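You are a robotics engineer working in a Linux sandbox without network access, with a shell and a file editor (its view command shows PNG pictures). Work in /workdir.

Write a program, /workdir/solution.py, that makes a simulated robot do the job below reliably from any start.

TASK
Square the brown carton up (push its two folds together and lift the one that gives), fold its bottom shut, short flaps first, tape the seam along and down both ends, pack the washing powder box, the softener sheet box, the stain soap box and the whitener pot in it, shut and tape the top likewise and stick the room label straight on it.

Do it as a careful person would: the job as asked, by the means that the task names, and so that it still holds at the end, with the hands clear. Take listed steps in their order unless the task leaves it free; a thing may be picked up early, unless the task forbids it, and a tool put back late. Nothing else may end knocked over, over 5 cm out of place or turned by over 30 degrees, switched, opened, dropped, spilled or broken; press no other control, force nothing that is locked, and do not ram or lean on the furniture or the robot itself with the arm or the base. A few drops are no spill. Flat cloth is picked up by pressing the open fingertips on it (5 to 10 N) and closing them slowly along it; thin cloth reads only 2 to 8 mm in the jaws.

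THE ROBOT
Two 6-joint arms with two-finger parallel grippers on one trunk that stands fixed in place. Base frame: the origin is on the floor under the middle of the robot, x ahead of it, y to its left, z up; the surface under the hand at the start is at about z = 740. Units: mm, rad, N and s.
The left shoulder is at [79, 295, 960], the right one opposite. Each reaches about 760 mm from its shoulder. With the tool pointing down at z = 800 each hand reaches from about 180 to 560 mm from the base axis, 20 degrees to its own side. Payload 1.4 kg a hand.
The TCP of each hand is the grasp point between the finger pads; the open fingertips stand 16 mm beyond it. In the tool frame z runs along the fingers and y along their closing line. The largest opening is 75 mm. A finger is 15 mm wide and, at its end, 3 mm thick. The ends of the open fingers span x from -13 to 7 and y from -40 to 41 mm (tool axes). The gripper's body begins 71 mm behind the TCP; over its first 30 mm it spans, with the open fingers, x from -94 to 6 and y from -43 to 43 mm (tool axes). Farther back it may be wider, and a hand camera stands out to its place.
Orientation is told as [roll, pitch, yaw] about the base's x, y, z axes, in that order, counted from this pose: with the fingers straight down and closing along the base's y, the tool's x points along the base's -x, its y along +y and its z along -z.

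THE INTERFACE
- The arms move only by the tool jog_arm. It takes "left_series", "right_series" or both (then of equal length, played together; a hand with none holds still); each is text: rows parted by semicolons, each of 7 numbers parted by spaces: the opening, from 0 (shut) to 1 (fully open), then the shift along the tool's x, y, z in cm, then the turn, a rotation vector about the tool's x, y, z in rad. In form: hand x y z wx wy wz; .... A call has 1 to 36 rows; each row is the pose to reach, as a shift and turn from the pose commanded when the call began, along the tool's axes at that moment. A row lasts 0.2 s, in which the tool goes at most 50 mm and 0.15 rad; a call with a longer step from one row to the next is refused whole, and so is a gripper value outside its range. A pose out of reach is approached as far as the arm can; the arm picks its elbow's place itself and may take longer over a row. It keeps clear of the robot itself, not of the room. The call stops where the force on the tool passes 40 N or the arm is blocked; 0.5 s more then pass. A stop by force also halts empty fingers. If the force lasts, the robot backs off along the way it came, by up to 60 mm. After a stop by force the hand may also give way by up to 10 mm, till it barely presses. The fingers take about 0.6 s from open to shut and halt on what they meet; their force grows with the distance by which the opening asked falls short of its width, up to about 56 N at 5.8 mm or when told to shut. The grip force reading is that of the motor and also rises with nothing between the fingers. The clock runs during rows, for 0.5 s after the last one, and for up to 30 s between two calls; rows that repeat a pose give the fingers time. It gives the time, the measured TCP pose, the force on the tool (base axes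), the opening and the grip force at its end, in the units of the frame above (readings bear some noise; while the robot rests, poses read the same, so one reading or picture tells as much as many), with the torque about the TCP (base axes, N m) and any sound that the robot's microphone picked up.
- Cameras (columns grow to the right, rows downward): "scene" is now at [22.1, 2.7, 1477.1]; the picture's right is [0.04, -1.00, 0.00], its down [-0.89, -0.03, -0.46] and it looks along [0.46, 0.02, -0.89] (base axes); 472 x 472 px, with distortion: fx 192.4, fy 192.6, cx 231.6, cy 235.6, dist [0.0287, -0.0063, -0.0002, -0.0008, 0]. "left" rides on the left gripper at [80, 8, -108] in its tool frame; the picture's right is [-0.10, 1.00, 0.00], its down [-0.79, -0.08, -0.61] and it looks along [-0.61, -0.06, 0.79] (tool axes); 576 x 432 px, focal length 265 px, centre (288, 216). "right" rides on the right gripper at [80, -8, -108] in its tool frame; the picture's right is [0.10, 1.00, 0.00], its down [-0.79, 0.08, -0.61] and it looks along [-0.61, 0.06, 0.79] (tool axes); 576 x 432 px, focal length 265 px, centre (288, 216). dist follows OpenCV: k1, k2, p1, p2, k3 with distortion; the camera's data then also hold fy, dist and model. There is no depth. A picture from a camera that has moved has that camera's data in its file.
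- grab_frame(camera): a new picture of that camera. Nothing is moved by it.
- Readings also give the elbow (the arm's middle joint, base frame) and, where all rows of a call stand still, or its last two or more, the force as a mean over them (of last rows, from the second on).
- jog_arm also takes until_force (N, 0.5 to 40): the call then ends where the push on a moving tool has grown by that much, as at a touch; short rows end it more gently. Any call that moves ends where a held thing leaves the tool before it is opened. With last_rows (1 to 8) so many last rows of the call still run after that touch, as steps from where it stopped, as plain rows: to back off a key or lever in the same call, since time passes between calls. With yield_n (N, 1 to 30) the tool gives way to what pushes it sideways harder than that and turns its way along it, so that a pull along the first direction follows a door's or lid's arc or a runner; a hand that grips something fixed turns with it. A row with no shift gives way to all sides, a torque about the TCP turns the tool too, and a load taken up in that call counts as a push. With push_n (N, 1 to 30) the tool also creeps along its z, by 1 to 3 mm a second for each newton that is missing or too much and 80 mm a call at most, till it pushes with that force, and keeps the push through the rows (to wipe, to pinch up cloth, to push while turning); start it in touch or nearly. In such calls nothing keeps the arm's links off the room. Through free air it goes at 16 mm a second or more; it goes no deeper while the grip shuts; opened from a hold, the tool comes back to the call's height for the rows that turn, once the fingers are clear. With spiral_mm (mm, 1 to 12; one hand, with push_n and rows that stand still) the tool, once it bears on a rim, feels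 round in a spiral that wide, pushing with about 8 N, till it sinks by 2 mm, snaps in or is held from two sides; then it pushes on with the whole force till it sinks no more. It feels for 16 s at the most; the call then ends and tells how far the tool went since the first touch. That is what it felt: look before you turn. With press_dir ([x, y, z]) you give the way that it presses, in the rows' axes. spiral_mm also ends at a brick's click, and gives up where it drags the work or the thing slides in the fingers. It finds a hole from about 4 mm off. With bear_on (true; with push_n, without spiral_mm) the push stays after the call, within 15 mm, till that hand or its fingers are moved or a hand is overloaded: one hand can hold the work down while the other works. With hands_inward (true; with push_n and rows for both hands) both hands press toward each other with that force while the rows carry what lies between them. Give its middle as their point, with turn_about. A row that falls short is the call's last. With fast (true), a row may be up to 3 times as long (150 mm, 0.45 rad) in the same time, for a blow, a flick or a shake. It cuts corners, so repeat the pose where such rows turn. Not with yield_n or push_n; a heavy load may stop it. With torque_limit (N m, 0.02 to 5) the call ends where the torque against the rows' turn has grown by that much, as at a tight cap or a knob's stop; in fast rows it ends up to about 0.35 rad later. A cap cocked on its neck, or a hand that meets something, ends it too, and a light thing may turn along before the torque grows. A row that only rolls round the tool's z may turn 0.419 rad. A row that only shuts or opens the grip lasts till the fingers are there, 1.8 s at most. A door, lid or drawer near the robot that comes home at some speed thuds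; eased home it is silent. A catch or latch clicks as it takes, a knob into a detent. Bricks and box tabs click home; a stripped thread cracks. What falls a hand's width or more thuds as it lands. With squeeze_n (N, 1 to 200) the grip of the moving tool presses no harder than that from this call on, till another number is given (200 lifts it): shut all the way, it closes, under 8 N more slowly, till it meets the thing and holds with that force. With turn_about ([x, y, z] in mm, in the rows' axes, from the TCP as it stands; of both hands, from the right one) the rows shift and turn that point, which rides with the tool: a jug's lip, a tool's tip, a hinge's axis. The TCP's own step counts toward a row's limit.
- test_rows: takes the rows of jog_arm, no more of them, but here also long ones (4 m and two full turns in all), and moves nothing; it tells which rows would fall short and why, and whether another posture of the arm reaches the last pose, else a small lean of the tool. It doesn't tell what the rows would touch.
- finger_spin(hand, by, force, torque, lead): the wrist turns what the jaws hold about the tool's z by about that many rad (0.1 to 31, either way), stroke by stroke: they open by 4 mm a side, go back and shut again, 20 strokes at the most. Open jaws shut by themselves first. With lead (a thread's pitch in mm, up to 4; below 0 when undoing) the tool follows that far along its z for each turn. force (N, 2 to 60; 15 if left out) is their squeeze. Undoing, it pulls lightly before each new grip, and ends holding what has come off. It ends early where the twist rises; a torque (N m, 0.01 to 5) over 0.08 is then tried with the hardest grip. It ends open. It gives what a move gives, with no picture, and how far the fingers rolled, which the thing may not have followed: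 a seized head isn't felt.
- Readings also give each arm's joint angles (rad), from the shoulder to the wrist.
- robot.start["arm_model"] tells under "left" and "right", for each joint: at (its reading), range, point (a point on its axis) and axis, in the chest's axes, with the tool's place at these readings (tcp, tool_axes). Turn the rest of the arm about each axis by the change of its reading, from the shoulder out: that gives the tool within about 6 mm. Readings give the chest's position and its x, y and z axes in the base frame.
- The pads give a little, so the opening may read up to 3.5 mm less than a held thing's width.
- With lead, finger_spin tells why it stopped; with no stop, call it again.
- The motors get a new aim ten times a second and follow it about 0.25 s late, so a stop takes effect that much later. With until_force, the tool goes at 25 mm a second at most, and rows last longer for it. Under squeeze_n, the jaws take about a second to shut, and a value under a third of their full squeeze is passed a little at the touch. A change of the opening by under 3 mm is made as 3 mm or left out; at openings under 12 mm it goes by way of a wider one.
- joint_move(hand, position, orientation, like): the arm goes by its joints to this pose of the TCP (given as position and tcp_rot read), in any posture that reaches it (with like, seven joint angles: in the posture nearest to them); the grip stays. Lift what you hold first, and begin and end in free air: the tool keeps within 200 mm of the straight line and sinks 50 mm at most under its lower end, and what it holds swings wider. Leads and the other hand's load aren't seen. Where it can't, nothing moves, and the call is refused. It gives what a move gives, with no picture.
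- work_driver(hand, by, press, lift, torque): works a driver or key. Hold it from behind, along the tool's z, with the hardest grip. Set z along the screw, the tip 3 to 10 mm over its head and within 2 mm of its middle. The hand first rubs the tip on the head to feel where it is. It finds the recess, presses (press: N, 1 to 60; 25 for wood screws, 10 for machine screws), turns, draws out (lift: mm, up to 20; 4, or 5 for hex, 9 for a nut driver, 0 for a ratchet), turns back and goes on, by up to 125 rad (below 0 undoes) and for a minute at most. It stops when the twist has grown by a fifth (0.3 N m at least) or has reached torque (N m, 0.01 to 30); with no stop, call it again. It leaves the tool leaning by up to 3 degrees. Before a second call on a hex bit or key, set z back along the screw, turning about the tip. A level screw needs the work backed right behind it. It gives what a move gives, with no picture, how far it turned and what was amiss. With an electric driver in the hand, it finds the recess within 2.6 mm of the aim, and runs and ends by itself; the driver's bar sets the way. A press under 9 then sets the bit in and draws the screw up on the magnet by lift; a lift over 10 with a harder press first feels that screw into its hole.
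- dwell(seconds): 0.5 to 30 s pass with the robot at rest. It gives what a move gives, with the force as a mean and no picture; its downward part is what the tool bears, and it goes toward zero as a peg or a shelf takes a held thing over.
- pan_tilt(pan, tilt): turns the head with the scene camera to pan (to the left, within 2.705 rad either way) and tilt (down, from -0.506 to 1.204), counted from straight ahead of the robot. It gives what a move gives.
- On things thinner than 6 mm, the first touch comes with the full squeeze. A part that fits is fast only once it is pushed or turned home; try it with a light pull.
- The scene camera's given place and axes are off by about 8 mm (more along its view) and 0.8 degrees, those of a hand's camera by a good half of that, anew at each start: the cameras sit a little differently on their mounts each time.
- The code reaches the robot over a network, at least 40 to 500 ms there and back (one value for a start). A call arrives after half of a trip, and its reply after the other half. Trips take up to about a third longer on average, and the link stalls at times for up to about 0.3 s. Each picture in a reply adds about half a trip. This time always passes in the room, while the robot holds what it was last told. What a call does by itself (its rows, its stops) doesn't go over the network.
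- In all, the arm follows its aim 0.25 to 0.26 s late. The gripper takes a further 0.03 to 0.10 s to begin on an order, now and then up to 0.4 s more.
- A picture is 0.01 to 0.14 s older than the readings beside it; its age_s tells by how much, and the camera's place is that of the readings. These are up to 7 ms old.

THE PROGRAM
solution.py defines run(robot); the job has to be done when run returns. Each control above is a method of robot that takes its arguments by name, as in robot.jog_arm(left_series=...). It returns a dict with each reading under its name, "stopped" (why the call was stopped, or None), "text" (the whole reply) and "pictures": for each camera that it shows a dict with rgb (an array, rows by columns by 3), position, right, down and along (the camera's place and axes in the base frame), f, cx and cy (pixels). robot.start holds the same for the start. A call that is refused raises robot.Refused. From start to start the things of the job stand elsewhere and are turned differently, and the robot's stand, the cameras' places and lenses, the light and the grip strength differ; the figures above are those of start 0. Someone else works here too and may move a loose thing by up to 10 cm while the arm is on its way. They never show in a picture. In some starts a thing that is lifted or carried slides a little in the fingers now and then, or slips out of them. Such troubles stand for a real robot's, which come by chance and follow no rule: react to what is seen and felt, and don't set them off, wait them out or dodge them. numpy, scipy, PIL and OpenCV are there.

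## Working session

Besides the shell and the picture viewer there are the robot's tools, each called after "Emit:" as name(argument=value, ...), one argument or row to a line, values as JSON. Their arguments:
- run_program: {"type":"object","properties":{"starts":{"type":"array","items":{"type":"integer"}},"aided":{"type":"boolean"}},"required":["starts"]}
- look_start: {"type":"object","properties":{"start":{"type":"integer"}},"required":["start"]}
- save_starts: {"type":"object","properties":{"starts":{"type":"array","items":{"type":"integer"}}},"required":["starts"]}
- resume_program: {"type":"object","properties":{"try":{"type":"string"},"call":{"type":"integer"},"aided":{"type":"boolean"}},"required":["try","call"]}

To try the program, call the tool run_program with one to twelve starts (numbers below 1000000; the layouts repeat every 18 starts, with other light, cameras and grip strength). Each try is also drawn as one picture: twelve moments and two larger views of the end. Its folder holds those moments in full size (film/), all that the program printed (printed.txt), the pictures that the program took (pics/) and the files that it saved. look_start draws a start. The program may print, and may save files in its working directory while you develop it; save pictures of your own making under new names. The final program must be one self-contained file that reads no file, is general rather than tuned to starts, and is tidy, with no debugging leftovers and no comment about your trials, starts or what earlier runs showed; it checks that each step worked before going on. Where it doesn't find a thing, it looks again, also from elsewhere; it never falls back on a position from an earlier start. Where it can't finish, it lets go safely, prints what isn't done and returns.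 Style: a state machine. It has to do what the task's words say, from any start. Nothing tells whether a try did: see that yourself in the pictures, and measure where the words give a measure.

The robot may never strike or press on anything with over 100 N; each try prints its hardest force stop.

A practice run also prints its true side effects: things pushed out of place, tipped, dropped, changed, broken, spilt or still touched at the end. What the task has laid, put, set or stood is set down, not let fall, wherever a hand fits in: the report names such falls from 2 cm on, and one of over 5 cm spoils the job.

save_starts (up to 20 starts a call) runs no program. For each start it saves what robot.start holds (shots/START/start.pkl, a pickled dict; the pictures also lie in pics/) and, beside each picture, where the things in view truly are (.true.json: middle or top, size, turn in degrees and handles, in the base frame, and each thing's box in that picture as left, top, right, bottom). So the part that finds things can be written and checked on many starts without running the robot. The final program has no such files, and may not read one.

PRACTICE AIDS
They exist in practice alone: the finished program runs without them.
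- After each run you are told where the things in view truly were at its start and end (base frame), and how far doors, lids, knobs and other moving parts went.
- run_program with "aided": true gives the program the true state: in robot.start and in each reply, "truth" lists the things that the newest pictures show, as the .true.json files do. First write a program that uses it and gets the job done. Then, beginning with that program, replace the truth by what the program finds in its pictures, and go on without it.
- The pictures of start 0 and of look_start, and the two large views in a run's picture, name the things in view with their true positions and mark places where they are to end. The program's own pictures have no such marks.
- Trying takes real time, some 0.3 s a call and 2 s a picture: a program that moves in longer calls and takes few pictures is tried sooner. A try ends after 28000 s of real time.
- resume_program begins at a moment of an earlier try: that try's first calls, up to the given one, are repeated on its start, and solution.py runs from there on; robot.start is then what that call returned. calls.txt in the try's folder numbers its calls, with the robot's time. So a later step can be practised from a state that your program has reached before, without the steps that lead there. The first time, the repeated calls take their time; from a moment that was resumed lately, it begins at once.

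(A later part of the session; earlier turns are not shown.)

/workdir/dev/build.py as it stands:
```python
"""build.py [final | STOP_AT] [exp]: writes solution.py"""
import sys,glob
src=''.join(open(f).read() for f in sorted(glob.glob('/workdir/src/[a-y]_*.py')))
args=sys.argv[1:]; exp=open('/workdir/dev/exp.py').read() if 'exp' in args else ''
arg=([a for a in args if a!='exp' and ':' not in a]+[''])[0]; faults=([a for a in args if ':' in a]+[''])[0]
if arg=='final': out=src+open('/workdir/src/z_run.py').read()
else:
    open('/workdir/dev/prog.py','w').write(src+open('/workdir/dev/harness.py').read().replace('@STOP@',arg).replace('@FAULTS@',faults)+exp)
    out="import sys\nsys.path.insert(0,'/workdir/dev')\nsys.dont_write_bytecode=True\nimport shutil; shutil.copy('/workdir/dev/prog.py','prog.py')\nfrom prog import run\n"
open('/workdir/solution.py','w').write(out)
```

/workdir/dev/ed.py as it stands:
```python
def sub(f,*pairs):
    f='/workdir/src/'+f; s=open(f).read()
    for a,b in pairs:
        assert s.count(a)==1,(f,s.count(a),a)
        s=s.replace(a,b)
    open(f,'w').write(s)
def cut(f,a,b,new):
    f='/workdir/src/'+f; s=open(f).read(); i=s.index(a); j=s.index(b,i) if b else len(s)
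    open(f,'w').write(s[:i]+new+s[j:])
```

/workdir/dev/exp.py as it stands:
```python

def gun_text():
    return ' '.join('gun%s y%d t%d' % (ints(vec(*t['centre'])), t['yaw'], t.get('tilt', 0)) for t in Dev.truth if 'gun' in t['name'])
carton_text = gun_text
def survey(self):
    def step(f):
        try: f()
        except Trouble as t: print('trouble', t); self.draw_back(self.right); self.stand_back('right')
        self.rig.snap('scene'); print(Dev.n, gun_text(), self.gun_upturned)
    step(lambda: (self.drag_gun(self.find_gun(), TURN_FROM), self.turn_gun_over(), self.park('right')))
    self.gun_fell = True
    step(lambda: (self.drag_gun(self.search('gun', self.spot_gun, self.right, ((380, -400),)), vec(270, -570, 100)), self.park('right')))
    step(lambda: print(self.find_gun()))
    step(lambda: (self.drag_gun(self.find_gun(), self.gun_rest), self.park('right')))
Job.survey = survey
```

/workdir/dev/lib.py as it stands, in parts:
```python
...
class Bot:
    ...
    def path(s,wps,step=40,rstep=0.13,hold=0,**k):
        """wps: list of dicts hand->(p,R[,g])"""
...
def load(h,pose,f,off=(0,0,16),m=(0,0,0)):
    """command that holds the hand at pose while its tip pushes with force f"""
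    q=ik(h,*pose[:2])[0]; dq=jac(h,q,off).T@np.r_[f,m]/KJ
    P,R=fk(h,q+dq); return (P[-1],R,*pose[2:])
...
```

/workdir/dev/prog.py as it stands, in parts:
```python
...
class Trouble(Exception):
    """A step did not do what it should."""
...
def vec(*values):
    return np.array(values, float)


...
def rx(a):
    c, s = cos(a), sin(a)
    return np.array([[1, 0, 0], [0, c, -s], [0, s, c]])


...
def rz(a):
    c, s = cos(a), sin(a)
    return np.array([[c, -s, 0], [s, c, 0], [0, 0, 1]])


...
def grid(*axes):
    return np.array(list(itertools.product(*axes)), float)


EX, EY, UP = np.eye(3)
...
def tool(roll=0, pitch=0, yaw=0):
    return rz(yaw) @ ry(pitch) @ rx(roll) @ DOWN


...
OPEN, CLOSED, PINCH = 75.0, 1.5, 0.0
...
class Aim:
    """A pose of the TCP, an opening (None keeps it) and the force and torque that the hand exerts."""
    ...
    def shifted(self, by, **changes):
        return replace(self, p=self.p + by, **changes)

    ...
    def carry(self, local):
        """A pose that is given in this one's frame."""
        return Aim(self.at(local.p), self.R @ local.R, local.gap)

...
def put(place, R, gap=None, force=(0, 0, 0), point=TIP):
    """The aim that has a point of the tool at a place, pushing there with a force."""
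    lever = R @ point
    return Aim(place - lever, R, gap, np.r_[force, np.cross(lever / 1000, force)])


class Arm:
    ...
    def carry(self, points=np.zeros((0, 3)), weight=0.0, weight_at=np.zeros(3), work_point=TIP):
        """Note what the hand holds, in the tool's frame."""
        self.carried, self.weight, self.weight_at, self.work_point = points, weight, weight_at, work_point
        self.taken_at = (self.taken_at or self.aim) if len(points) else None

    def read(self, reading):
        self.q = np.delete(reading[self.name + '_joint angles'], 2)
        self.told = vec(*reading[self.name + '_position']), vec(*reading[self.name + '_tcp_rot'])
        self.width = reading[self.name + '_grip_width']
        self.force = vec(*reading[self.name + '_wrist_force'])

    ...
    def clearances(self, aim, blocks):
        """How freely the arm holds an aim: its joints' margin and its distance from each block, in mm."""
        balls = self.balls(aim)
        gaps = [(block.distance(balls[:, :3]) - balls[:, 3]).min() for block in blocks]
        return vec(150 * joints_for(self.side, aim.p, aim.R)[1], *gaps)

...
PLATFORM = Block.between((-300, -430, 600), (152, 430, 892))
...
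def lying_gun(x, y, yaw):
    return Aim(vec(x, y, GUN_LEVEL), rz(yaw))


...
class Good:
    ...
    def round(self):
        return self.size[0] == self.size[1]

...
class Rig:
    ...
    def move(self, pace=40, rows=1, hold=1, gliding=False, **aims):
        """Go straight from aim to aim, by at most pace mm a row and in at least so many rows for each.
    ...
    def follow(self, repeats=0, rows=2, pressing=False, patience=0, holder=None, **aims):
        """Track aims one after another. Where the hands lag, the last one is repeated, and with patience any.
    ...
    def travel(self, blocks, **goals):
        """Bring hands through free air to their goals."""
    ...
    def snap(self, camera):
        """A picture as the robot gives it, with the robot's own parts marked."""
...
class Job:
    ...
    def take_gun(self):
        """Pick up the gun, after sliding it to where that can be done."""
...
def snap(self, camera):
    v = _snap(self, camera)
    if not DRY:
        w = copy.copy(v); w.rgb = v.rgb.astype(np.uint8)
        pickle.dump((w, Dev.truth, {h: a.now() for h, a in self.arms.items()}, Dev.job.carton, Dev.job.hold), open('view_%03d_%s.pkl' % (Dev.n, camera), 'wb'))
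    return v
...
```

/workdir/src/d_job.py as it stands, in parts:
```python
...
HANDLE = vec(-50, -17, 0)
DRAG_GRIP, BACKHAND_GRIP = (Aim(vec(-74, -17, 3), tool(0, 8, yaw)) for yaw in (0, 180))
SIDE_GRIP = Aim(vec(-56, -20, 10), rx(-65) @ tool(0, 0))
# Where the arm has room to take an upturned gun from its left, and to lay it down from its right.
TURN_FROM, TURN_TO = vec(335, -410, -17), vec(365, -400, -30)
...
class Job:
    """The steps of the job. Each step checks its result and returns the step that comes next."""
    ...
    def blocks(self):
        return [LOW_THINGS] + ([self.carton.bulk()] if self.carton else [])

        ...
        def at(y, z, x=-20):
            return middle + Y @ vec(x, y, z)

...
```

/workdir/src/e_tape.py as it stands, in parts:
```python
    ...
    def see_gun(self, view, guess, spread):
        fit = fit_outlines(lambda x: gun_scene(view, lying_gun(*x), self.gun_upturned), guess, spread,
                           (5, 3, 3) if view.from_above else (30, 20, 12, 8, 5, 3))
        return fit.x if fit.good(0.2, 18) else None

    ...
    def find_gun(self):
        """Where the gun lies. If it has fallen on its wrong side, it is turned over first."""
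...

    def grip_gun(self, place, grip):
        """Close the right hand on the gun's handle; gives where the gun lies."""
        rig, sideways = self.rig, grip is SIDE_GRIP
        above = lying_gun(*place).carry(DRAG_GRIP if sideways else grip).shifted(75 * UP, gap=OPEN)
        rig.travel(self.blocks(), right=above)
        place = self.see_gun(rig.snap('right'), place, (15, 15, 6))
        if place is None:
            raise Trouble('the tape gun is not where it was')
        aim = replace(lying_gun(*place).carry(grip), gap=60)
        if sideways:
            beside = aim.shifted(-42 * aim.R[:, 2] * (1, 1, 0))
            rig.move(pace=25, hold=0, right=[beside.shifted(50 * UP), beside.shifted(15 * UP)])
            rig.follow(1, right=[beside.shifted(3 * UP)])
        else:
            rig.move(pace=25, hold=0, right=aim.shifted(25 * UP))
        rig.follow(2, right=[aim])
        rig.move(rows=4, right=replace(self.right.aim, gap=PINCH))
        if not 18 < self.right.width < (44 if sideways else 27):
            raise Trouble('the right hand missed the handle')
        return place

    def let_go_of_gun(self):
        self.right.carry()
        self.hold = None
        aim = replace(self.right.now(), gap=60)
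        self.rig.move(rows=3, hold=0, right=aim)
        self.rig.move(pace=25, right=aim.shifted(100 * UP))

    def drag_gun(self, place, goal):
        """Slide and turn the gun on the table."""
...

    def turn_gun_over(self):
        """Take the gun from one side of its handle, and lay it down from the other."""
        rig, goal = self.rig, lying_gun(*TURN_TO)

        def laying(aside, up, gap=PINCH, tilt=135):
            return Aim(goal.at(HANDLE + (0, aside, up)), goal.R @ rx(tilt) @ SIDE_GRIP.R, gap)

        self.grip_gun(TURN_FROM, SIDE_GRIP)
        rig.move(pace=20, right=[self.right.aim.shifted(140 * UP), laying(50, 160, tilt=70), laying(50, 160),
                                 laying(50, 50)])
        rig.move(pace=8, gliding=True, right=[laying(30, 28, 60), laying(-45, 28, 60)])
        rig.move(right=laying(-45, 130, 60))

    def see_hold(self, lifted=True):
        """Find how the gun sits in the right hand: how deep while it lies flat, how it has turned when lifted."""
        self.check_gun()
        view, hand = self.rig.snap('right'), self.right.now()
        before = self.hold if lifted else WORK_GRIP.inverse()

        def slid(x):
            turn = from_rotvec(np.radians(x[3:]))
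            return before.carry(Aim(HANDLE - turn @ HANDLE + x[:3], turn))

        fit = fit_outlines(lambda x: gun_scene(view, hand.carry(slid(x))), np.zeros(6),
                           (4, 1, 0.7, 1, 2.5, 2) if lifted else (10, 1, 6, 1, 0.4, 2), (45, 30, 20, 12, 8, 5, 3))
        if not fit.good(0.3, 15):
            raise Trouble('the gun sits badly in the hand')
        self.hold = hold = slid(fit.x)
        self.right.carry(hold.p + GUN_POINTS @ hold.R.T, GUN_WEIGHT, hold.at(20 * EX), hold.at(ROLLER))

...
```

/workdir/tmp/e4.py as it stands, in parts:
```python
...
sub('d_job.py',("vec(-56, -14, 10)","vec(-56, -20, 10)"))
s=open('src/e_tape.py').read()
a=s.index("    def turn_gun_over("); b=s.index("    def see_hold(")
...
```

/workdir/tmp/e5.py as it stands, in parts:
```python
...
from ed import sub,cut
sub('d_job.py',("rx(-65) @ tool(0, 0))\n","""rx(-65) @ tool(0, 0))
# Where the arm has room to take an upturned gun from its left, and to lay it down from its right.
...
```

```bash
cd /workdir; cat > tmp/e6.py <<'EOF'
import sys; sys.path.insert(0,'dev')
from ed import sub,cut
s=open('src/e_tape.py').read()
a=s.index("    def grip_gun("); b=s.index("    def let_go_of_gun(")
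s=s[:a]+'''    def look_at_gun(self, place, grip):
        """Bring the right hand over a grip on the gun; gives where the gun lies as seen from there."""
        self.rig.travel(self.blocks(), right=lying_gun(*place).carry(grip).shifted(75 * UP, gap=OPEN))
        place = self.see_gun(self.rig.snap('right'), place, (15, 15, 6))
        if place is None:
            raise Trouble('the tape gun is not where it was')
        return place

    def close_on_handle(self, widest):
        self.rig.move(rows=4, right=replace(self.right.aim, gap=PINCH))
        if not 18 < self.right.width < widest:
            raise Trouble('the right hand missed the handle')

    def grip_gun(self, place, grip):
        """Close the right hand on the gun's handle from above; gives where the gun lies."""
        place = self.look_at_gun(place, grip)
        aim = replace(lying_gun(*place).carry(grip), gap=60)
        self.rig.move(pace=25, hold=0, right=aim.shifted(25 * UP))
        self.rig.follow(2, right=[aim])
        self.close_on_handle(27)
        return place

'''+s[b:]
a=s.index("    def turn_gun_over("); b=s.index("    def see_hold(")
s=s[:a]+'''    def turn_gun_over(self):
        """Slip a finger under the handle from its left, and lay the gun down with the hand on its right."""
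        def beside(place, y, z, gap=PINCH, tilt=-65, press=0):
            gun = lying_gun(*place)
            return put(gun.at(HANDLE + (-6, y, z)), gun.R @ tool(tilt), gap, -press * UP, np.zeros(3))

        rig, place = self.rig, self.look_at_gun(TURN_FROM, DRAG_GRIP)
        rig.move(pace=25, hold=0, right=[beside(place, 35, z, 68) for z in (60, 25)])
        rig.move(pace=8, right=[beside(place, y, 8, 68, press=3) for y in (35, -12)])
        self.close_on_handle(44)
        rig.move(pace=20, right=[beside(place, -12, 150), beside(TURN_TO, 50, 160, tilt=0),
                                 beside(TURN_TO, 50, 160, tilt=70), beside(TURN_TO, 50, 50, tilt=70)])
        rig.move(pace=8, gliding=True, right=[beside(TURN_TO, y, 28, 60, 70) for y in (30, -45)])
        rig.move(right=beside(TURN_TO, -45, 130, 60, 70))

'''+s[b:]
open('src/e_tape.py','w').write(s)
sub('d_job.py',("SIDE_GRIP = Aim(vec(-56, -20, 10), rx(-65) @ tool(0, 0))\n",""))
EOF
python tmp/e6.py; sed -i 's/vec(270, -570, 100)/vec(290, -560, 30)/' dev/exp.py; cat >> dev/exp.py <<'EOF'
_cl = Job.close_on_handle
def close_on_handle(self, w):
    if w > 30: self.rig.snap('right')
    _cl(self, w)
    if w > 30: self.rig.snap('right')
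Job.close_on_handle = close_on_handle
EOF
python dev/build.py exp
```

```text
(no output)
```

Emit:
resume_program(
  try="153_start87",
  call=91,
  aided=true,
)

```text
start 87: the program ran to its end; ended at 299 s after 63 calls; force stops 0; side effects: none; picture: runs/156_start87/film.png
truly, at the start (base frame, mm): brown carton middle [435.0, -13.0, 742.0], turned -88.0 degrees; washing powder box middle [415.0, 300.0, 760.0], turned -87.0 degrees; brown carton inside top [393.0, -14.0, 818.0], turned -88.0 degrees; softener sheet box middle [500.0, 305.0, 757.0], turned -87.0 degrees; stain soap box middle [588.0, 353.0, 757.0], turned -87.0 degrees; whitener pot middle [593.0, 267.0, 764.0], turned -87.0 degrees; room label middle [624.0, -381.0, 815.0], turned -94.0 degrees; brown carton front bottom flap middle [349.0, -16.0, 742.0], turned to 0.0 degrees (shut 90.0, open 0.0); brown carton back bottom flap middle [355.0, -166.0, 751.0], turned to 0.0 degrees (shut 90.0, open 0.0); brown carton left bottom flap middle [352.0, 19.0, 748.0], turned to 0.0 degrees (shut 90.0, open 0.0); brown carton back wall middle [441.0, -162.0, 751.0], turned to 178.0 degrees (shut 90.0, open 0.0); brown carton left wall middle [434.0, 22.0, 748.0], turned to 2.0 degrees (shut 90.0, open 0.0); brown carton front top flap middle [522.0, -9.0, 742.0], turned to 0.0 degrees (shut 90.0, open 0.0); brown carton left top flap middle [516.0, 26.0, 748.0], turned to 0.0 degrees (shut 90.0, open 0.0); brown carton back top flap middle [528.0, -159.0, 751.0], turned to 0.0 degrees (shut 90.0, open 0.0); red tape gun middle [393.0, -385.0, 769.0], turned 8.0 degrees
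truly, at the end (base frame, mm): washing powder box middle [415.0, 300.0, 760.0], turned -87.0 degrees; brown carton inside top [356.0, 42.0, 818.0], turned -88.0 degrees; softener sheet box middle [500.0, 305.0, 757.0], turned -87.0 degrees; stain soap box middle [588.0, 353.0, 757.0], turned -87.0 degrees; whitener pot middle [593.0, 267.0, 764.0], turned -87.0 degrees; room label middle [624.0, -381.0, 815.0], turned -94.0 degrees; red tape gun middle [384.0, -431.0, 769.0], turned 52.0 degrees; goods tray middle [503.0, 305.0, 746.0], turned -87.0 degrees; brown carton right bottom flap middle [321.0, -144.0, 744.0], turned to 0.0 degrees (shut 90.0, open 0.0)
truly, parts that move: brown carton front bottom flap turns from 90 (shut) to 0 (open) degrees: 0 at the start, 0 to 0.1 on the way, 0.1 at the end; brown carton back bottom flap turns from 90 (shut) to 0 (open) degrees: 0 at the start, 0 to 0 on the way, 0 at the end; brown carton left bottom flap turns from 90 (shut) to 0 (open) degrees: 0 at the start, 0 to 0 on the way, 0 at the end; brown carton back wall turns from 90 (shut) to 0 (open) degrees: 178 at the start, 178 to 178 on the way, 178 at the end; brown carton left wall turns from 90 (shut) to 0 (open) degrees: 2 at the start, 2 to 2 on the way, 2 at the end; brown carton front top flap turns from 90 (shut) to 0 (open) degrees: 0 at the start, 0 to 0 on the way, 0 at the end; brown carton left top flap turns from 90 (shut) to 0 (open) degrees: 0 at the start, 0 to 0 on the way, 0 at the end; brown carton back top flap turns from 90 (shut) to 0 (open) degrees: 0 at the start, 0 to 0 on the way, 0 at the end
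resume 153_start87/ck_091_survey.sig 0.0
trouble the right hand missed the handle
113 gun[326,-453,769] y-9 t0 False
128 gun[283,-555,769] y30 t0 False
[ 289.4 -554.5   30.1]
135 gun[283,-555,769] y30 t0 False
154 gun[384,-431,769] y52 t0 False
survey@91 end@154 clock 299 real 120 gun[384,-431,769] y52 t0 TODO 7
```

```bash
cd /workdir; sed -n 17,26p runs/156_start87/log.txt | cut -c1-150; python - <<'EOF'
import cv2,glob,numpy as np
f=sorted(glob.glob('/workdir/runs/156_start87/pics/*right.png')); print(f)
f=[x for x in f if not x.split('/')[-1].startswith('000')]
cv2.imwrite('/workdir/tmp/o.png',np.hstack([cv2.imread(x) for x in f[-6:-4]+f[-4:-2]])[:, :][::1])
im=[cv2.imread(x) for x in f[-6:-2]]
cv2.imwrite('/workdir/tmp/o.png',np.vstack([np.hstack(im[:2]),np.hstack(im[2:])]))
EOF
```

```text
   fit see_gun:1624 [ 333.4 -409.8  -17.5] 113 / 226 gun[327,-405,769] y-18 t0
106 turn_gun_:1708 r[280,-390,789] e[-1,0,2] r0 w68 F6 gun[327,-405,769] y-18 t0
107 turn_gun_:1709 r[276,-422,775] e[9,13,5] r2 w67 F12 gun[329,-427,769] y-8 t0
  # 108 ['taken']
109 close_on_:1666 r[272,-430,766] e[5,4,-5] r3 w0 F2 gun[326,-453,769] y-9 t0
110 draw_back:2508 r[271,-435,779] e[0,-5,13] r4 w75 F5 gun[326,-453,769] y-9 t0
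111 draw_back:2517 r[276,-433,898] e[4,-3,2] r2 w75 F4 gun[326,-453,769] y-9 t0
  # 113 ['taken']
  # 114 ['taken']
   fit see_gun:1624 [ 331.7 -453.2   -9.6] 91 / 110 gun[326,-453,769] y-9 t0
['/workdir/runs/156_start87/pics/119_right.png', '/workdir/runs/156_start87/pics/130_right.png', '/workdir/runs/156_start87/pics/134_right.png', '/workdir/runs/156_start87/pics/142_right.png', '/workdir/runs/156_start87/pics/159_right.png', '/workdir/runs/156_start87/pics/161_right.png', '/workdir/runs/156_start87/pics/166_right.png', '/workdir/runs/156_start87/pics/168_right.png', '/workdir/runs/156_start87/pics/170_right.png']
```

View /workdir/tmp/o.png

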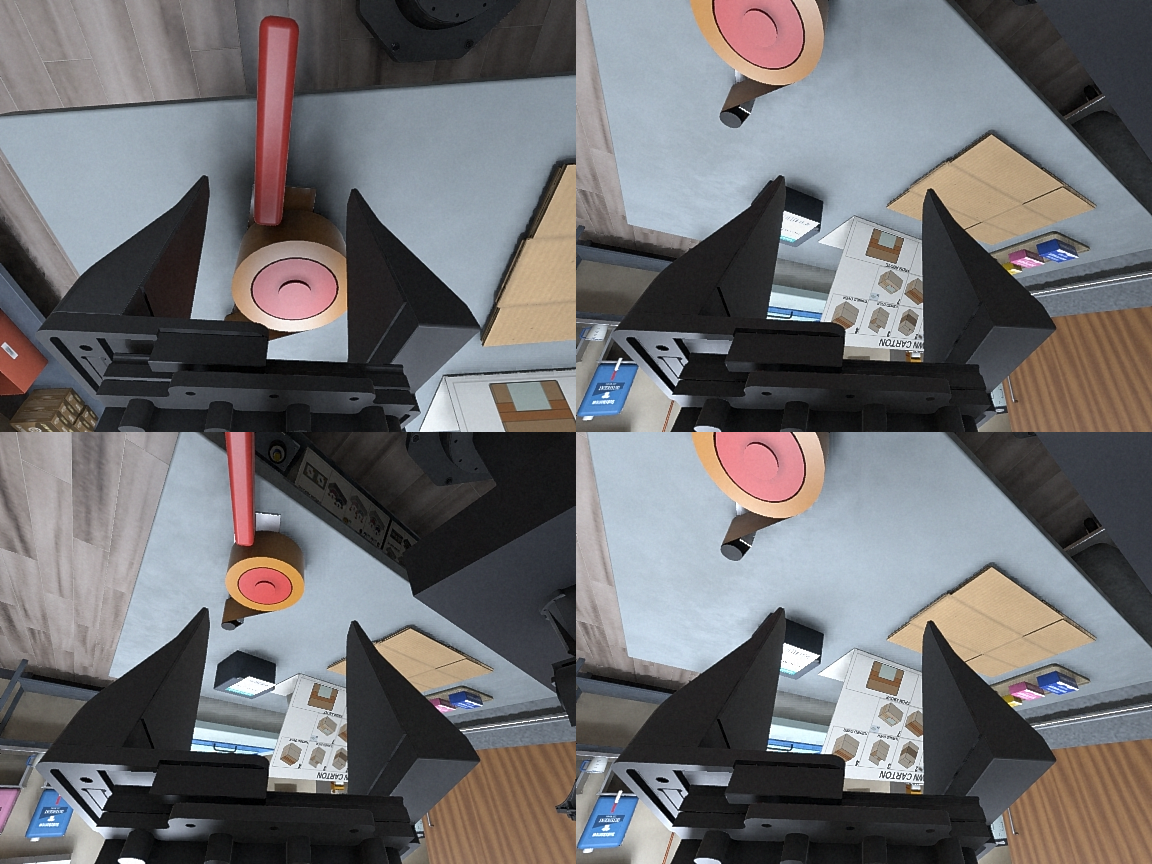

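```bash
cd /workdir; sed -i 's/HANDLE + (-6, y, z)/HANDLE + (-14, y, z)/' src/e_tape.py; python - <<'EOF'
s=open('/workdir/dev/exp.py').read()
s=s.replace("self.drag_gun(self.find_gun(), TURN_FROM), self.turn_gun_over()","self.drag_gun(self.find_gun(), TURN_TO), mirror(self)")
s+='''
def mirror(self):
    def beside(place, y, z, gap=PINCH, tilt=-65, press=0):
        gun = lying_gun(*place)
        return put(gun.at(HANDLE + (-24, -y, z)), gun.R @ tool(-tilt), gap, -press * UP, np.zeros(3))
    rig, place = self.rig, self.look_at_gun(TURN_TO, DRAG_GRIP)
    rig.move(pace=25, hold=0, right=[beside(place, 35, z, 68) for z in (60, 25)])
    rig.move(pace=8, right=[beside(place, y, 8, 68, press=3) for y in (35, -12)])
    self.close_on_handle(44)
    rig.move(pace=20, right=[beside(place, -12, 150), beside(TURN_FROM, 50, 160, tilt=0)])
    rig.snap('right')
    rig.move(pace=20, right=[beside(TURN_FROM, 50, 160, tilt=70), beside(TURN_FROM, 50, 50, tilt=70)])
    rig.snap('right')
    rig.move(pace=8, gliding=True, right=[beside(TURN_FROM, y, 28, 60, 70) for y in (30, -45)])
    rig.move(right=beside(TURN_FROM, -45, 130, 60, 70))
'''
open('/workdir/dev/exp.py','w').write(s)
EOF
python dev/build.py exp
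```

```text
(no output)
```

Emit:
resume_program(
  try="153_start87",
  call=91,
  aided=true,
)

```text
start 87: the program ran to its end; ended at 304 s after 67 calls; force stops 0; side effects: none; picture: runs/157_start87/film.png
truly, at the start (base frame, mm): brown carton middle [435.0, -13.0, 742.0], turned -88.0 degrees; washing powder box middle [415.0, 300.0, 760.0], turned -87.0 degrees; brown carton inside top [393.0, -14.0, 818.0], turned -88.0 degrees; softener sheet box middle [500.0, 305.0, 757.0], turned -87.0 degrees; stain soap box middle [588.0, 353.0, 757.0], turned -87.0 degrees; whitener pot middle [593.0, 267.0, 764.0], turned -87.0 degrees; room label middle [624.0, -381.0, 815.0], turned -94.0 degrees; brown carton front bottom flap middle [349.0, -16.0, 742.0], turned to 0.0 degrees (shut 90.0, open 0.0); brown carton back bottom flap middle [355.0, -166.0, 751.0], turned to 0.0 degrees (shut 90.0, open 0.0); brown carton left bottom flap middle [352.0, 19.0, 748.0], turned to 0.0 degrees (shut 90.0, open 0.0); brown carton back wall middle [441.0, -162.0, 751.0], turned to 178.0 degrees (shut 90.0, open 0.0); brown carton left wall middle [434.0, 22.0, 748.0], turned to 2.0 degrees (shut 90.0, open 0.0); brown carton front top flap middle [522.0, -9.0, 742.0], turned to 0.0 degrees (shut 90.0, open 0.0); brown carton left top flap middle [516.0, 26.0, 748.0], turned to 0.0 degrees (shut 90.0, open 0.0); brown carton back top flap middle [528.0, -159.0, 751.0], turned to 0.0 degrees (shut 90.0, open 0.0); red tape gun middle [393.0, -385.0, 769.0], turned 8.0 degrees
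truly, at the end (base frame, mm): washing powder box middle [415.0, 300.0, 760.0], turned -87.0 degrees; brown carton inside top [356.0, 42.0, 818.0], turned -88.0 degrees; softener sheet box middle [500.0, 305.0, 757.0], turned -87.0 degrees; stain soap box middle [588.0, 353.0, 757.0], turned -87.0 degrees; whitener pot middle [593.0, 267.0, 764.0], turned -87.0 degrees; room label middle [624.0, -381.0, 815.0], turned -94.0 degrees; red tape gun middle [386.0, -432.0, 769.0], turned 52.0 degrees; goods tray middle [503.0, 305.0, 746.0], turned -87.0 degrees; brown carton right bottom flap middle [321.0, -144.0, 744.0], turned to 0.0 degrees (shut 90.0, open 0.0)
truly, parts that move: brown carton front bottom flap turns from 90 (shut) to 0 (open) degrees: 0 at the start, 0 to 0.1 on the way, 0.1 at the end; brown carton back bottom flap turns from 90 (shut) to 0 (open) degrees: 0 at the start, 0 to 0 on the way, 0 at the end; brown carton left bottom flap turns from 90 (shut) to 0 (open) degrees: 0 at the start, 0 to 0 on the way, 0 at the end; brown carton back wall turns from 90 (shut) to 0 (open) degrees: 178 at the start, 178 to 178 on the way, 178 at the end; brown carton left wall turns from 90 (shut) to 0 (open) degrees: 2 at the start, 2 to 2 on the way, 2 at the end; brown carton front top flap turns from 90 (shut) to 0 (open) degrees: 0 at the start, 0 to 0 on the way, 0 at the end; brown carton left top flap turns from 90 (shut) to 0 (open) degrees: 0 at the start, 0 to 0 on the way, 0 at the end; brown carton back top flap turns from 90 (shut) to 0 (open) degrees: 0 at the start, 0 to 0 on the way, 0 at the end
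resume 153_start87/ck_091_survey.sig 0.0
trouble the right hand missed the handle
115 gun[357,-390,769] y-36 t0 False
131 gun[283,-556,769] y30 t0 False
[ 289.5 -555.7   30.2]
138 gun[283,-556,769] y30 t0 False
158 gun[386,-432,769] y52 t0 False
survey@91 end@158 clock 304 real 126 gun[386,-432,769] y52 t0 TODO 7
```

```bash
cd /workdir; sed -n 17,27p runs/157_start87/log.txt | cut -c1-150; python - <<'EOF'
import cv2,glob,numpy as np
a=sorted(glob.glob('/workdir/runs/157_start87/pics/*right.png'))[2]
cv2.imwrite('/workdir/tmp/o.png',np.hstack([cv2.imread(a),cv2.imread('/workdir/runs/156_start87/pics/134_right.png')]))
EOF
```

```text
  # 106 ['taken']
   fit see_gun:1624 [ 363.9 -398.2  -29.7] 120 / 213 gun[358,-393,769] y-30 t0
107 survey:2722 r[279,-394,789] e[-2,0,2] r0 w68 F6 gun[358,-393,769] y-30 t0
  # 108 ["right hand out of reach, approached as far as the arm can: row 5 (row 5: the arm would meet the robot's body; short by 4.0 mm and 0.0 rad)"]
108 survey:2722 r[283,-394,774] e[-21,-40,4] r1 w67 F10 gun[358,-393,769] y-30 t0
  # 109 ['taken']
110 close_on_:1666 r[292,-392,769] e[-12,-38,-1] r4 w0 F4 gun[357,-392,769] y-34 t0
111 draw_back:2508 r[279,-417,779] e[-13,-26,10] r3 w75 F8 gun[357,-390,769] y-36 t0
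112 draw_back:2517 r[276,-424,897] e[-16,-32,-3] r0 w75 F3 gun[357,-390,769] y-36 t0
113 stand_bac:1283 joint_move  
  # 115 ['taken']
```

View /workdir/tmp/o.png

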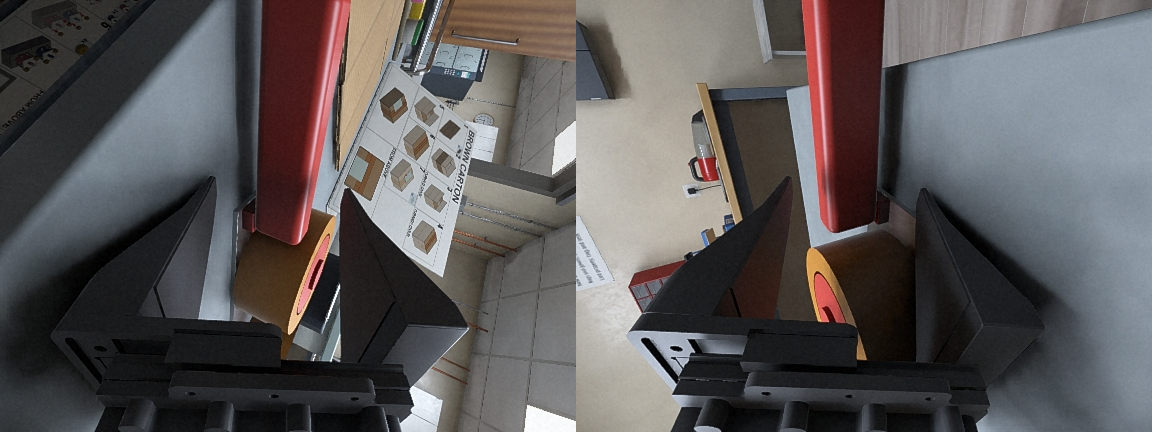

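```bash
cd /workdir; cat > tmp/r3.py <<'EOF'
import sys,glob,pickle,os; os.environ['DRY']='1'; sys.dont_write_bytecode=True; sys.path.insert(0,'/workdir/dev')
import prog; from prog import *
_,_,st,rg=pickle.load(open(glob.glob('/workdir/runs/153*/ck_*take_gun.pkl')[0],'rb')); arm=rg['right']
for roll in (0,180):
    def beside(place, y, z, gap=PINCH, tilt=-65):
        gun = lying_gun(*place); return Aim(gun.at(HANDLE + (-14, y, z)), gun.R @ tool(tilt)@rz(roll), gap)
    def sc(w): c=np.min([arm.clearances(x,[PLATFORM]) for x in w],0); return min(c[0]*1.5,c[1]-15),c.round().tolist()
    P=grid(range(300,420,15),range(-480,-320,20),range(-60,31,6))
    for name,f in (('from',lambda p:[lying_gun(*p).carry(DRAG_GRIP).shifted(75*UP),beside(p,35,60,68),beside(p,35,8,68),beside(p,-12,8,68)]),('to',lambda p:[beside(p,50,160,0,70),beside(p,50,50,0,70),beside(p,-45,28,60,70)])):
        r=sorted(((sc(f(p)),p.tolist()) for p in P),reverse=True)
        for xm in (345,375,420): print(roll,name,[ (x[0][1],x[1]) for x in r if x[1][0]<=xm][:2])
EOF
python tmp/r3.py
```

```text
0 from [([33.0, 78.0], [345.0, -480.0, -30.0]), ([56.0, 64.0], [345.0, -480.0, -24.0])]
0 from [([63.0, 80.0], [375.0, -480.0, -18.0]), ([58.0, 80.0], [375.0, -460.0, -18.0])]
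0 from [([57.0, 100.0], [405.0, -480.0, -18.0]), ([62.0, 98.0], [405.0, -440.0, -12.0])]
0 to [([5.0, 13.0], [345.0, -480.0, -36.0]), ([-2.0, 12.0], [345.0, -460.0, -30.0])]
0 to [([47.0, 37.0], [375.0, -480.0, -48.0]), ([14.0, 35.0], [375.0, -340.0, -12.0])]
0 to [([42.0, 63.0], [405.0, -480.0, -42.0]), ([27.0, 56.0], [405.0, -420.0, -30.0])]
180 from [([19.0, 50.0], [330.0, -380.0, -30.0]), ([18.0, 45.0], [315.0, -400.0, -36.0])]
180 from [([19.0, 50.0], [330.0, -380.0, -30.0]), ([18.0, 45.0], [315.0, -400.0, -36.0])]
180 from [([19.0, 50.0], [330.0, -380.0, -30.0]), ([18.0, 45.0], [315.0, -400.0, -36.0])]
180 to [([2.0, 17.0], [345.0, -360.0, -12.0]), ([0.0, 19.0], [345.0, -400.0, -18.0])]
180 to [([2.0, 17.0], [345.0, -360.0, -12.0]), ([0.0, 19.0], [345.0, -400.0, -18.0])]
180 to [([2.0, 17.0], [345.0, -360.0, -12.0]), ([0.0, 19.0], [345.0, -400.0, -18.0])]
```

```bash
cd /workdir; sed -i 's/TURN_FROM, TURN_TO = .*/TURN_FROM, TURN_TO = vec(355, -430, -16), vec(400, -430, -33)/' src/d_job.py; sed -i 's/HANDLE + (-24, -y, z)/HANDLE + (-14, -y, z)/' dev/exp.py; python dev/build.py exp
```

```text
(no output)
```

Emit:
resume_program(
  try="153_start87",
  call=91,
  aided=true,
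)

```text
start 87: the program ran to its end; ended at 384 s after 108 calls; force stops 1, the hardest at 40 N; side effects: none; picture: runs/158_start87/film.png
truly, at the start (base frame, mm): brown carton middle [435.0, -13.0, 742.0], turned -88.0 degrees; washing powder box middle [415.0, 300.0, 760.0], turned -87.0 degrees; brown carton inside top [393.0, -14.0, 818.0], turned -88.0 degrees; softener sheet box middle [500.0, 305.0, 757.0], turned -87.0 degrees; stain soap box middle [588.0, 353.0, 757.0], turned -87.0 degrees; whitener pot middle [593.0, 267.0, 764.0], turned -87.0 degrees; room label middle [624.0, -381.0, 815.0], turned -94.0 degrees; brown carton front bottom flap middle [349.0, -16.0, 742.0], turned to 0.0 degrees (shut 90.0, open 0.0); brown carton back bottom flap middle [355.0, -166.0, 751.0], turned to 0.0 degrees (shut 90.0, open 0.0); brown carton left bottom flap middle [352.0, 19.0, 748.0], turned to 0.0 degrees (shut 90.0, open 0.0); brown carton back wall middle [441.0, -162.0, 751.0], turned to 178.0 degrees (shut 90.0, open 0.0); brown carton left wall middle [434.0, 22.0, 748.0], turned to 2.0 degrees (shut 90.0, open 0.0); brown carton front top flap middle [522.0, -9.0, 742.0], turned to 0.0 degrees (shut 90.0, open 0.0); brown carton left top flap middle [516.0, 26.0, 748.0], turned to 0.0 degrees (shut 90.0, open 0.0); brown carton back top flap middle [528.0, -159.0, 751.0], turned to 0.0 degrees (shut 90.0, open 0.0); red tape gun middle [393.0, -385.0, 769.0], turned 8.0 degrees
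truly, at the end (base frame, mm): washing powder box middle [415.0, 300.0, 760.0], turned -87.0 degrees; brown carton inside top [356.0, 42.0, 818.0], turned -88.0 degrees; softener sheet box middle [500.0, 305.0, 757.0], turned -87.0 degrees; stain soap box middle [588.0, 353.0, 757.0], turned -87.0 degrees; whitener pot middle [593.0, 267.0, 764.0], turned -87.0 degrees; room label middle [624.0, -381.0, 815.0], turned -94.0 degrees; red tape gun middle [383.0, -428.0, 769.0], turned 55.0 degrees; goods tray middle [503.0, 305.0, 746.0], turned -87.0 degrees; brown carton right bottom flap middle [321.0, -144.0, 744.0], turned to 0.0 degrees (shut 90.0, open 0.0)
truly, parts that move: brown carton front bottom flap turns from 90 (shut) to 0 (open) degrees: 0 at the start, 0 to 0.1 on the way, 0.1 at the end; brown carton back bottom flap turns from 90 (shut) to 0 (open) degrees: 0 at the start, 0 to 0 on the way, 0 at the end; brown carton left bottom flap turns from 90 (shut) to 0 (open) degrees: 0 at the start, 0 to 0 on the way, 0 at the end; brown carton back wall turns from 90 (shut) to 0 (open) degrees: 178 at the start, 178 to 178 on the way, 178 at the end; brown carton left wall turns from 90 (shut) to 0 (open) degrees: 2 at the start, 2 to 2 on the way, 2 at the end; brown carton front top flap turns from 90 (shut) to 0 (open) degrees: 0 at the start, 0 to 0 on the way, 0 at the end; brown carton left top flap turns from 90 (shut) to 0 (open) degrees: 0 at the start, 0 to 0 on the way, 0 at the end; brown carton back top flap turns from 90 (shut) to 0 (open) degrees: 0 at the start, 0 to 0 on the way, 0 at the end
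resume 153_start87/ck_091_survey.sig 0.0
120 gun[307,-500,767] y-36 t176 False
trouble the gun is not to be seen
127 gun[307,-500,767] y-36 t176 True
trouble the arm was stopped: stopped in row 10 (right hand): the force on the tool passed its limit at 40 N (the readings are from after the stop); the commanded pose is now the measured one
155 gun[349,-466,767] y-15 t176 True
199 gun[383,-428,769] y55 t0 False
survey@91 end@199 clock 384 real 221 gun[383,-428,769] y55 t0 TODO 7
```

```bash
cd /workdir; grep -v "taken\|let_go\|drag_gun\|grip_gun" runs/158_start87/log.txt | sed -n 5,80p | cut -c1-130; python - <<'EOF'
import cv2,glob,numpy as np
f=sorted(glob.glob('/workdir/runs/158_start87/fit_*.jpg'))[3:15]
im=[cv2.resize(cv2.imread(x)[:,:800],(400,200)) for x in f]
for i,x in zip(im,f): cv2.putText(i,x.split('fit_')[1][:3],(4,16),0,.55,(0,0,255),2)
while len(im)%3: im.append(im[0]*0)
cv2.imwrite('/workdir/tmp/o.png',np.vstack([np.hstack(im[i:i+3]) for i in range(0,len(im),3)]))
EOF
```

```text
100 close_on_:1666 r[355,-499,754] e[-1,-1,0] r1 w22 F6 gun[381,-425,769] y54 t0
106 look_at_g:1659 r[327,-401,830] e[0,2,-1] r0 w75 F3 gun[395,-423,769] y-32 t0
   fit see_gun:1624 [ 401.4 -428.8  -32.1] 133 / 213 gun[395,-423,769] y-32 t0
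108 survey:2722 r[326,-428,789] e[-1,-1,2] r0 w68 F7 gun[395,-423,769] y-32 t0
109 survey:2722 r[349,-403,773] e[-3,-17,3] r3 w68 F7 gun[395,-423,769] y-32 t0
111 close_on_:1666 r[353,-390,769] e[1,-3,-1] r2 w39 F4 gun[402,-405,772] y-34 t5
113 survey:2722 r[269,-474,904] e[-6,3,-9] r2 w34 F9 gun[309,-484,872] y-16 t89
115 survey:2722 r[264,-487,807] e[-7,4,-7] r3 w34 F2 gun[297,-521,792] y-32 t157
117 survey:2722 r[300,-400,793] e[3,0,2] r1 w60 F7 gun[308,-500,767] y-36 t175
118 survey:2722 r[299,-399,887] e[2,1,-6] r1 w60 F4 gun[307,-500,767] y-36 t176
122 search:1092 r[262,-460,964] e[-1,-1,-2] r0 w75 F5 gun[307,-500,767] y-36 t176
   fit see_gun:1624 [688.7 -34.6 -46.8] 12 / 52 gun[307,-500,767] y-36 t176
124 draw_back:2508 r[263,-460,963] e[1,0,-1] r1 w75 F4 gun[307,-500,767] y-36 t176
125 draw_back:2517 r[260,-458,1003] e[-1,1,-1] r1 w75 F8 gun[307,-500,767] y-36 t176
130 search:1092 r[261,-460,965] e[-1,-1,-1] r0 w75 F7 gun[307,-500,767] y-36 t176
   fit see_gun:1624 [598.1 -74.2   8.6] 16 / 58 gun[307,-500,767] y-36 t176
132 search:1092 r[164,-596,967] e[2,2,1] r0 w75 F9 gun[307,-500,767] y-36 t176
   fit see_gun:1624 [ 326.4 -475.2  -30.9] 51 / 157 gun[307,-500,767] y-36 t176
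134 look_at_g:1659 r[251,-453,832] e[-1,-2,1] r0 w75 F3 gun[307,-500,767] y-36 t176
   fit see_gun:1624 [ 330.2 -477.   -35.8] 62 / 193 gun[307,-500,767] y-36 t176
140 close_on_:1666 r[257,-443,762] e[-11,6,16] r3 w22 F13 gun[316,-507,768] y-38 t175
147 look_at_g:1659 r[276,-424,831] e[-1,2,-1] r1 w75 F6 gun[349,-466,767] y-16 t176
   fit see_gun:1624 [ 360.1 -436.2  -16.1] 62 / 164 gun[349,-466,767] y-16 t176
149 turn_gun_:1708 r[301,-416,789] e[1,0,2] r0 w68 F5 gun[349,-466,767] y-16 t176
  # 150 ['stopped in row 10 (right hand): the force on the tool passed its limit at 40 N (the readings are from after the stop); t
150 turn_gun_:1709 r[301,-443,775] e[0,0,0] r0 w68 F5 gun[349,-466,767] y-16 t176
151 draw_back:2508 r[301,-444,778] e[0,-1,3] r1 w75 F4 gun[349,-466,767] y-16 t176
152 draw_back:2517 r[303,-444,905] e[2,-1,-1] r1 w75 F4 gun[349,-466,767] y-15 t176
153 stand_bac:1283 joint_move  
158 search:1092 r[262,-460,965] e[-1,-1,-1] r1 w75 F6 gun[349,-466,767] y-15 t176
   fit see_gun:1624 [687.3 -36.  -48.4] 12 / 55 gun[349,-466,767] y-15 t176
160 search:1092 r[164,-597,965] e[1,2,-1] r1 w75 F9 gun[349,-466,767] y-15 t176
   fit see_gun:1624 [ 360.5 -436.4  -14.6] 54 / 135 gun[349,-466,767] y-15 t176
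162 look_at_g:1659 r[281,-435,832] e[-1,-2,0] r0 w75 F3 gun[349,-466,767] y-15 t176
   fit see_gun:1624 [ 361.5 -436.9  -15.4] 61 / 185 gun[349,-466,767] y-15 t176
168 close_on_:1666 r[282,-433,763] e[-10,-5,17] r3 w22 F15 gun[358,-470,768] y-17 t176
174 look_at_g:1659 r[275,-424,831] e[-2,1,0] r0 w74 F4 gun[352,-465,767] y-18 t176
   fit see_gun:1624 [ 365.1 -436.   -17.6] 74 / 170 gun[352,-465,767] y-18 t176
176 turn_gun_:1708 r[306,-412,788] e[1,1,1] r0 w68 F6 gun[352,-465,767] y-18 t176
177 turn_gun_:1709 r[305,-444,775] e[15,14,5] r3 w68 F11 gun[352,-465,767] y-18 t176
179 close_on_:1666 r[296,-459,769] e[5,-1,-1] r4 w43 F4 gun[353,-476,769] y-5 t178
182 turn_gun_:1711 r[363,-353,805] e[-10,2,-9] r3 w34 F2 gun[420,-347,790] y-14 t22
183 turn_gun_:1713 r[322,-436,793] e[1,-2,2] r1 w60 F8 gun[415,-368,769] y-5 t0
184 turn_gun_:1714 r[325,-442,880] e[5,-7,-13] r4 w60 F3 gun[415,-368,769] y-5 t0
   fit see_gun:1624 [ 421.  -368.2   -5. ] 98 / 124 gun[415,-368,769] y-5 t0
187 look_at_g:1659 r[344,-379,831] e[0,-1,0] r0 w75 F2 gun[415,-368,769] y-5 t0
   fit see_gun:1624 [ 421.4 -372.    -5. ] 128 / 222 gun[415,-368,769] y-5 t0
192 close_on_:1666 r[345,-384,756] e[1,-2,1] r0 w22 F4 gun[414,-368,769] y-5 t0
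```

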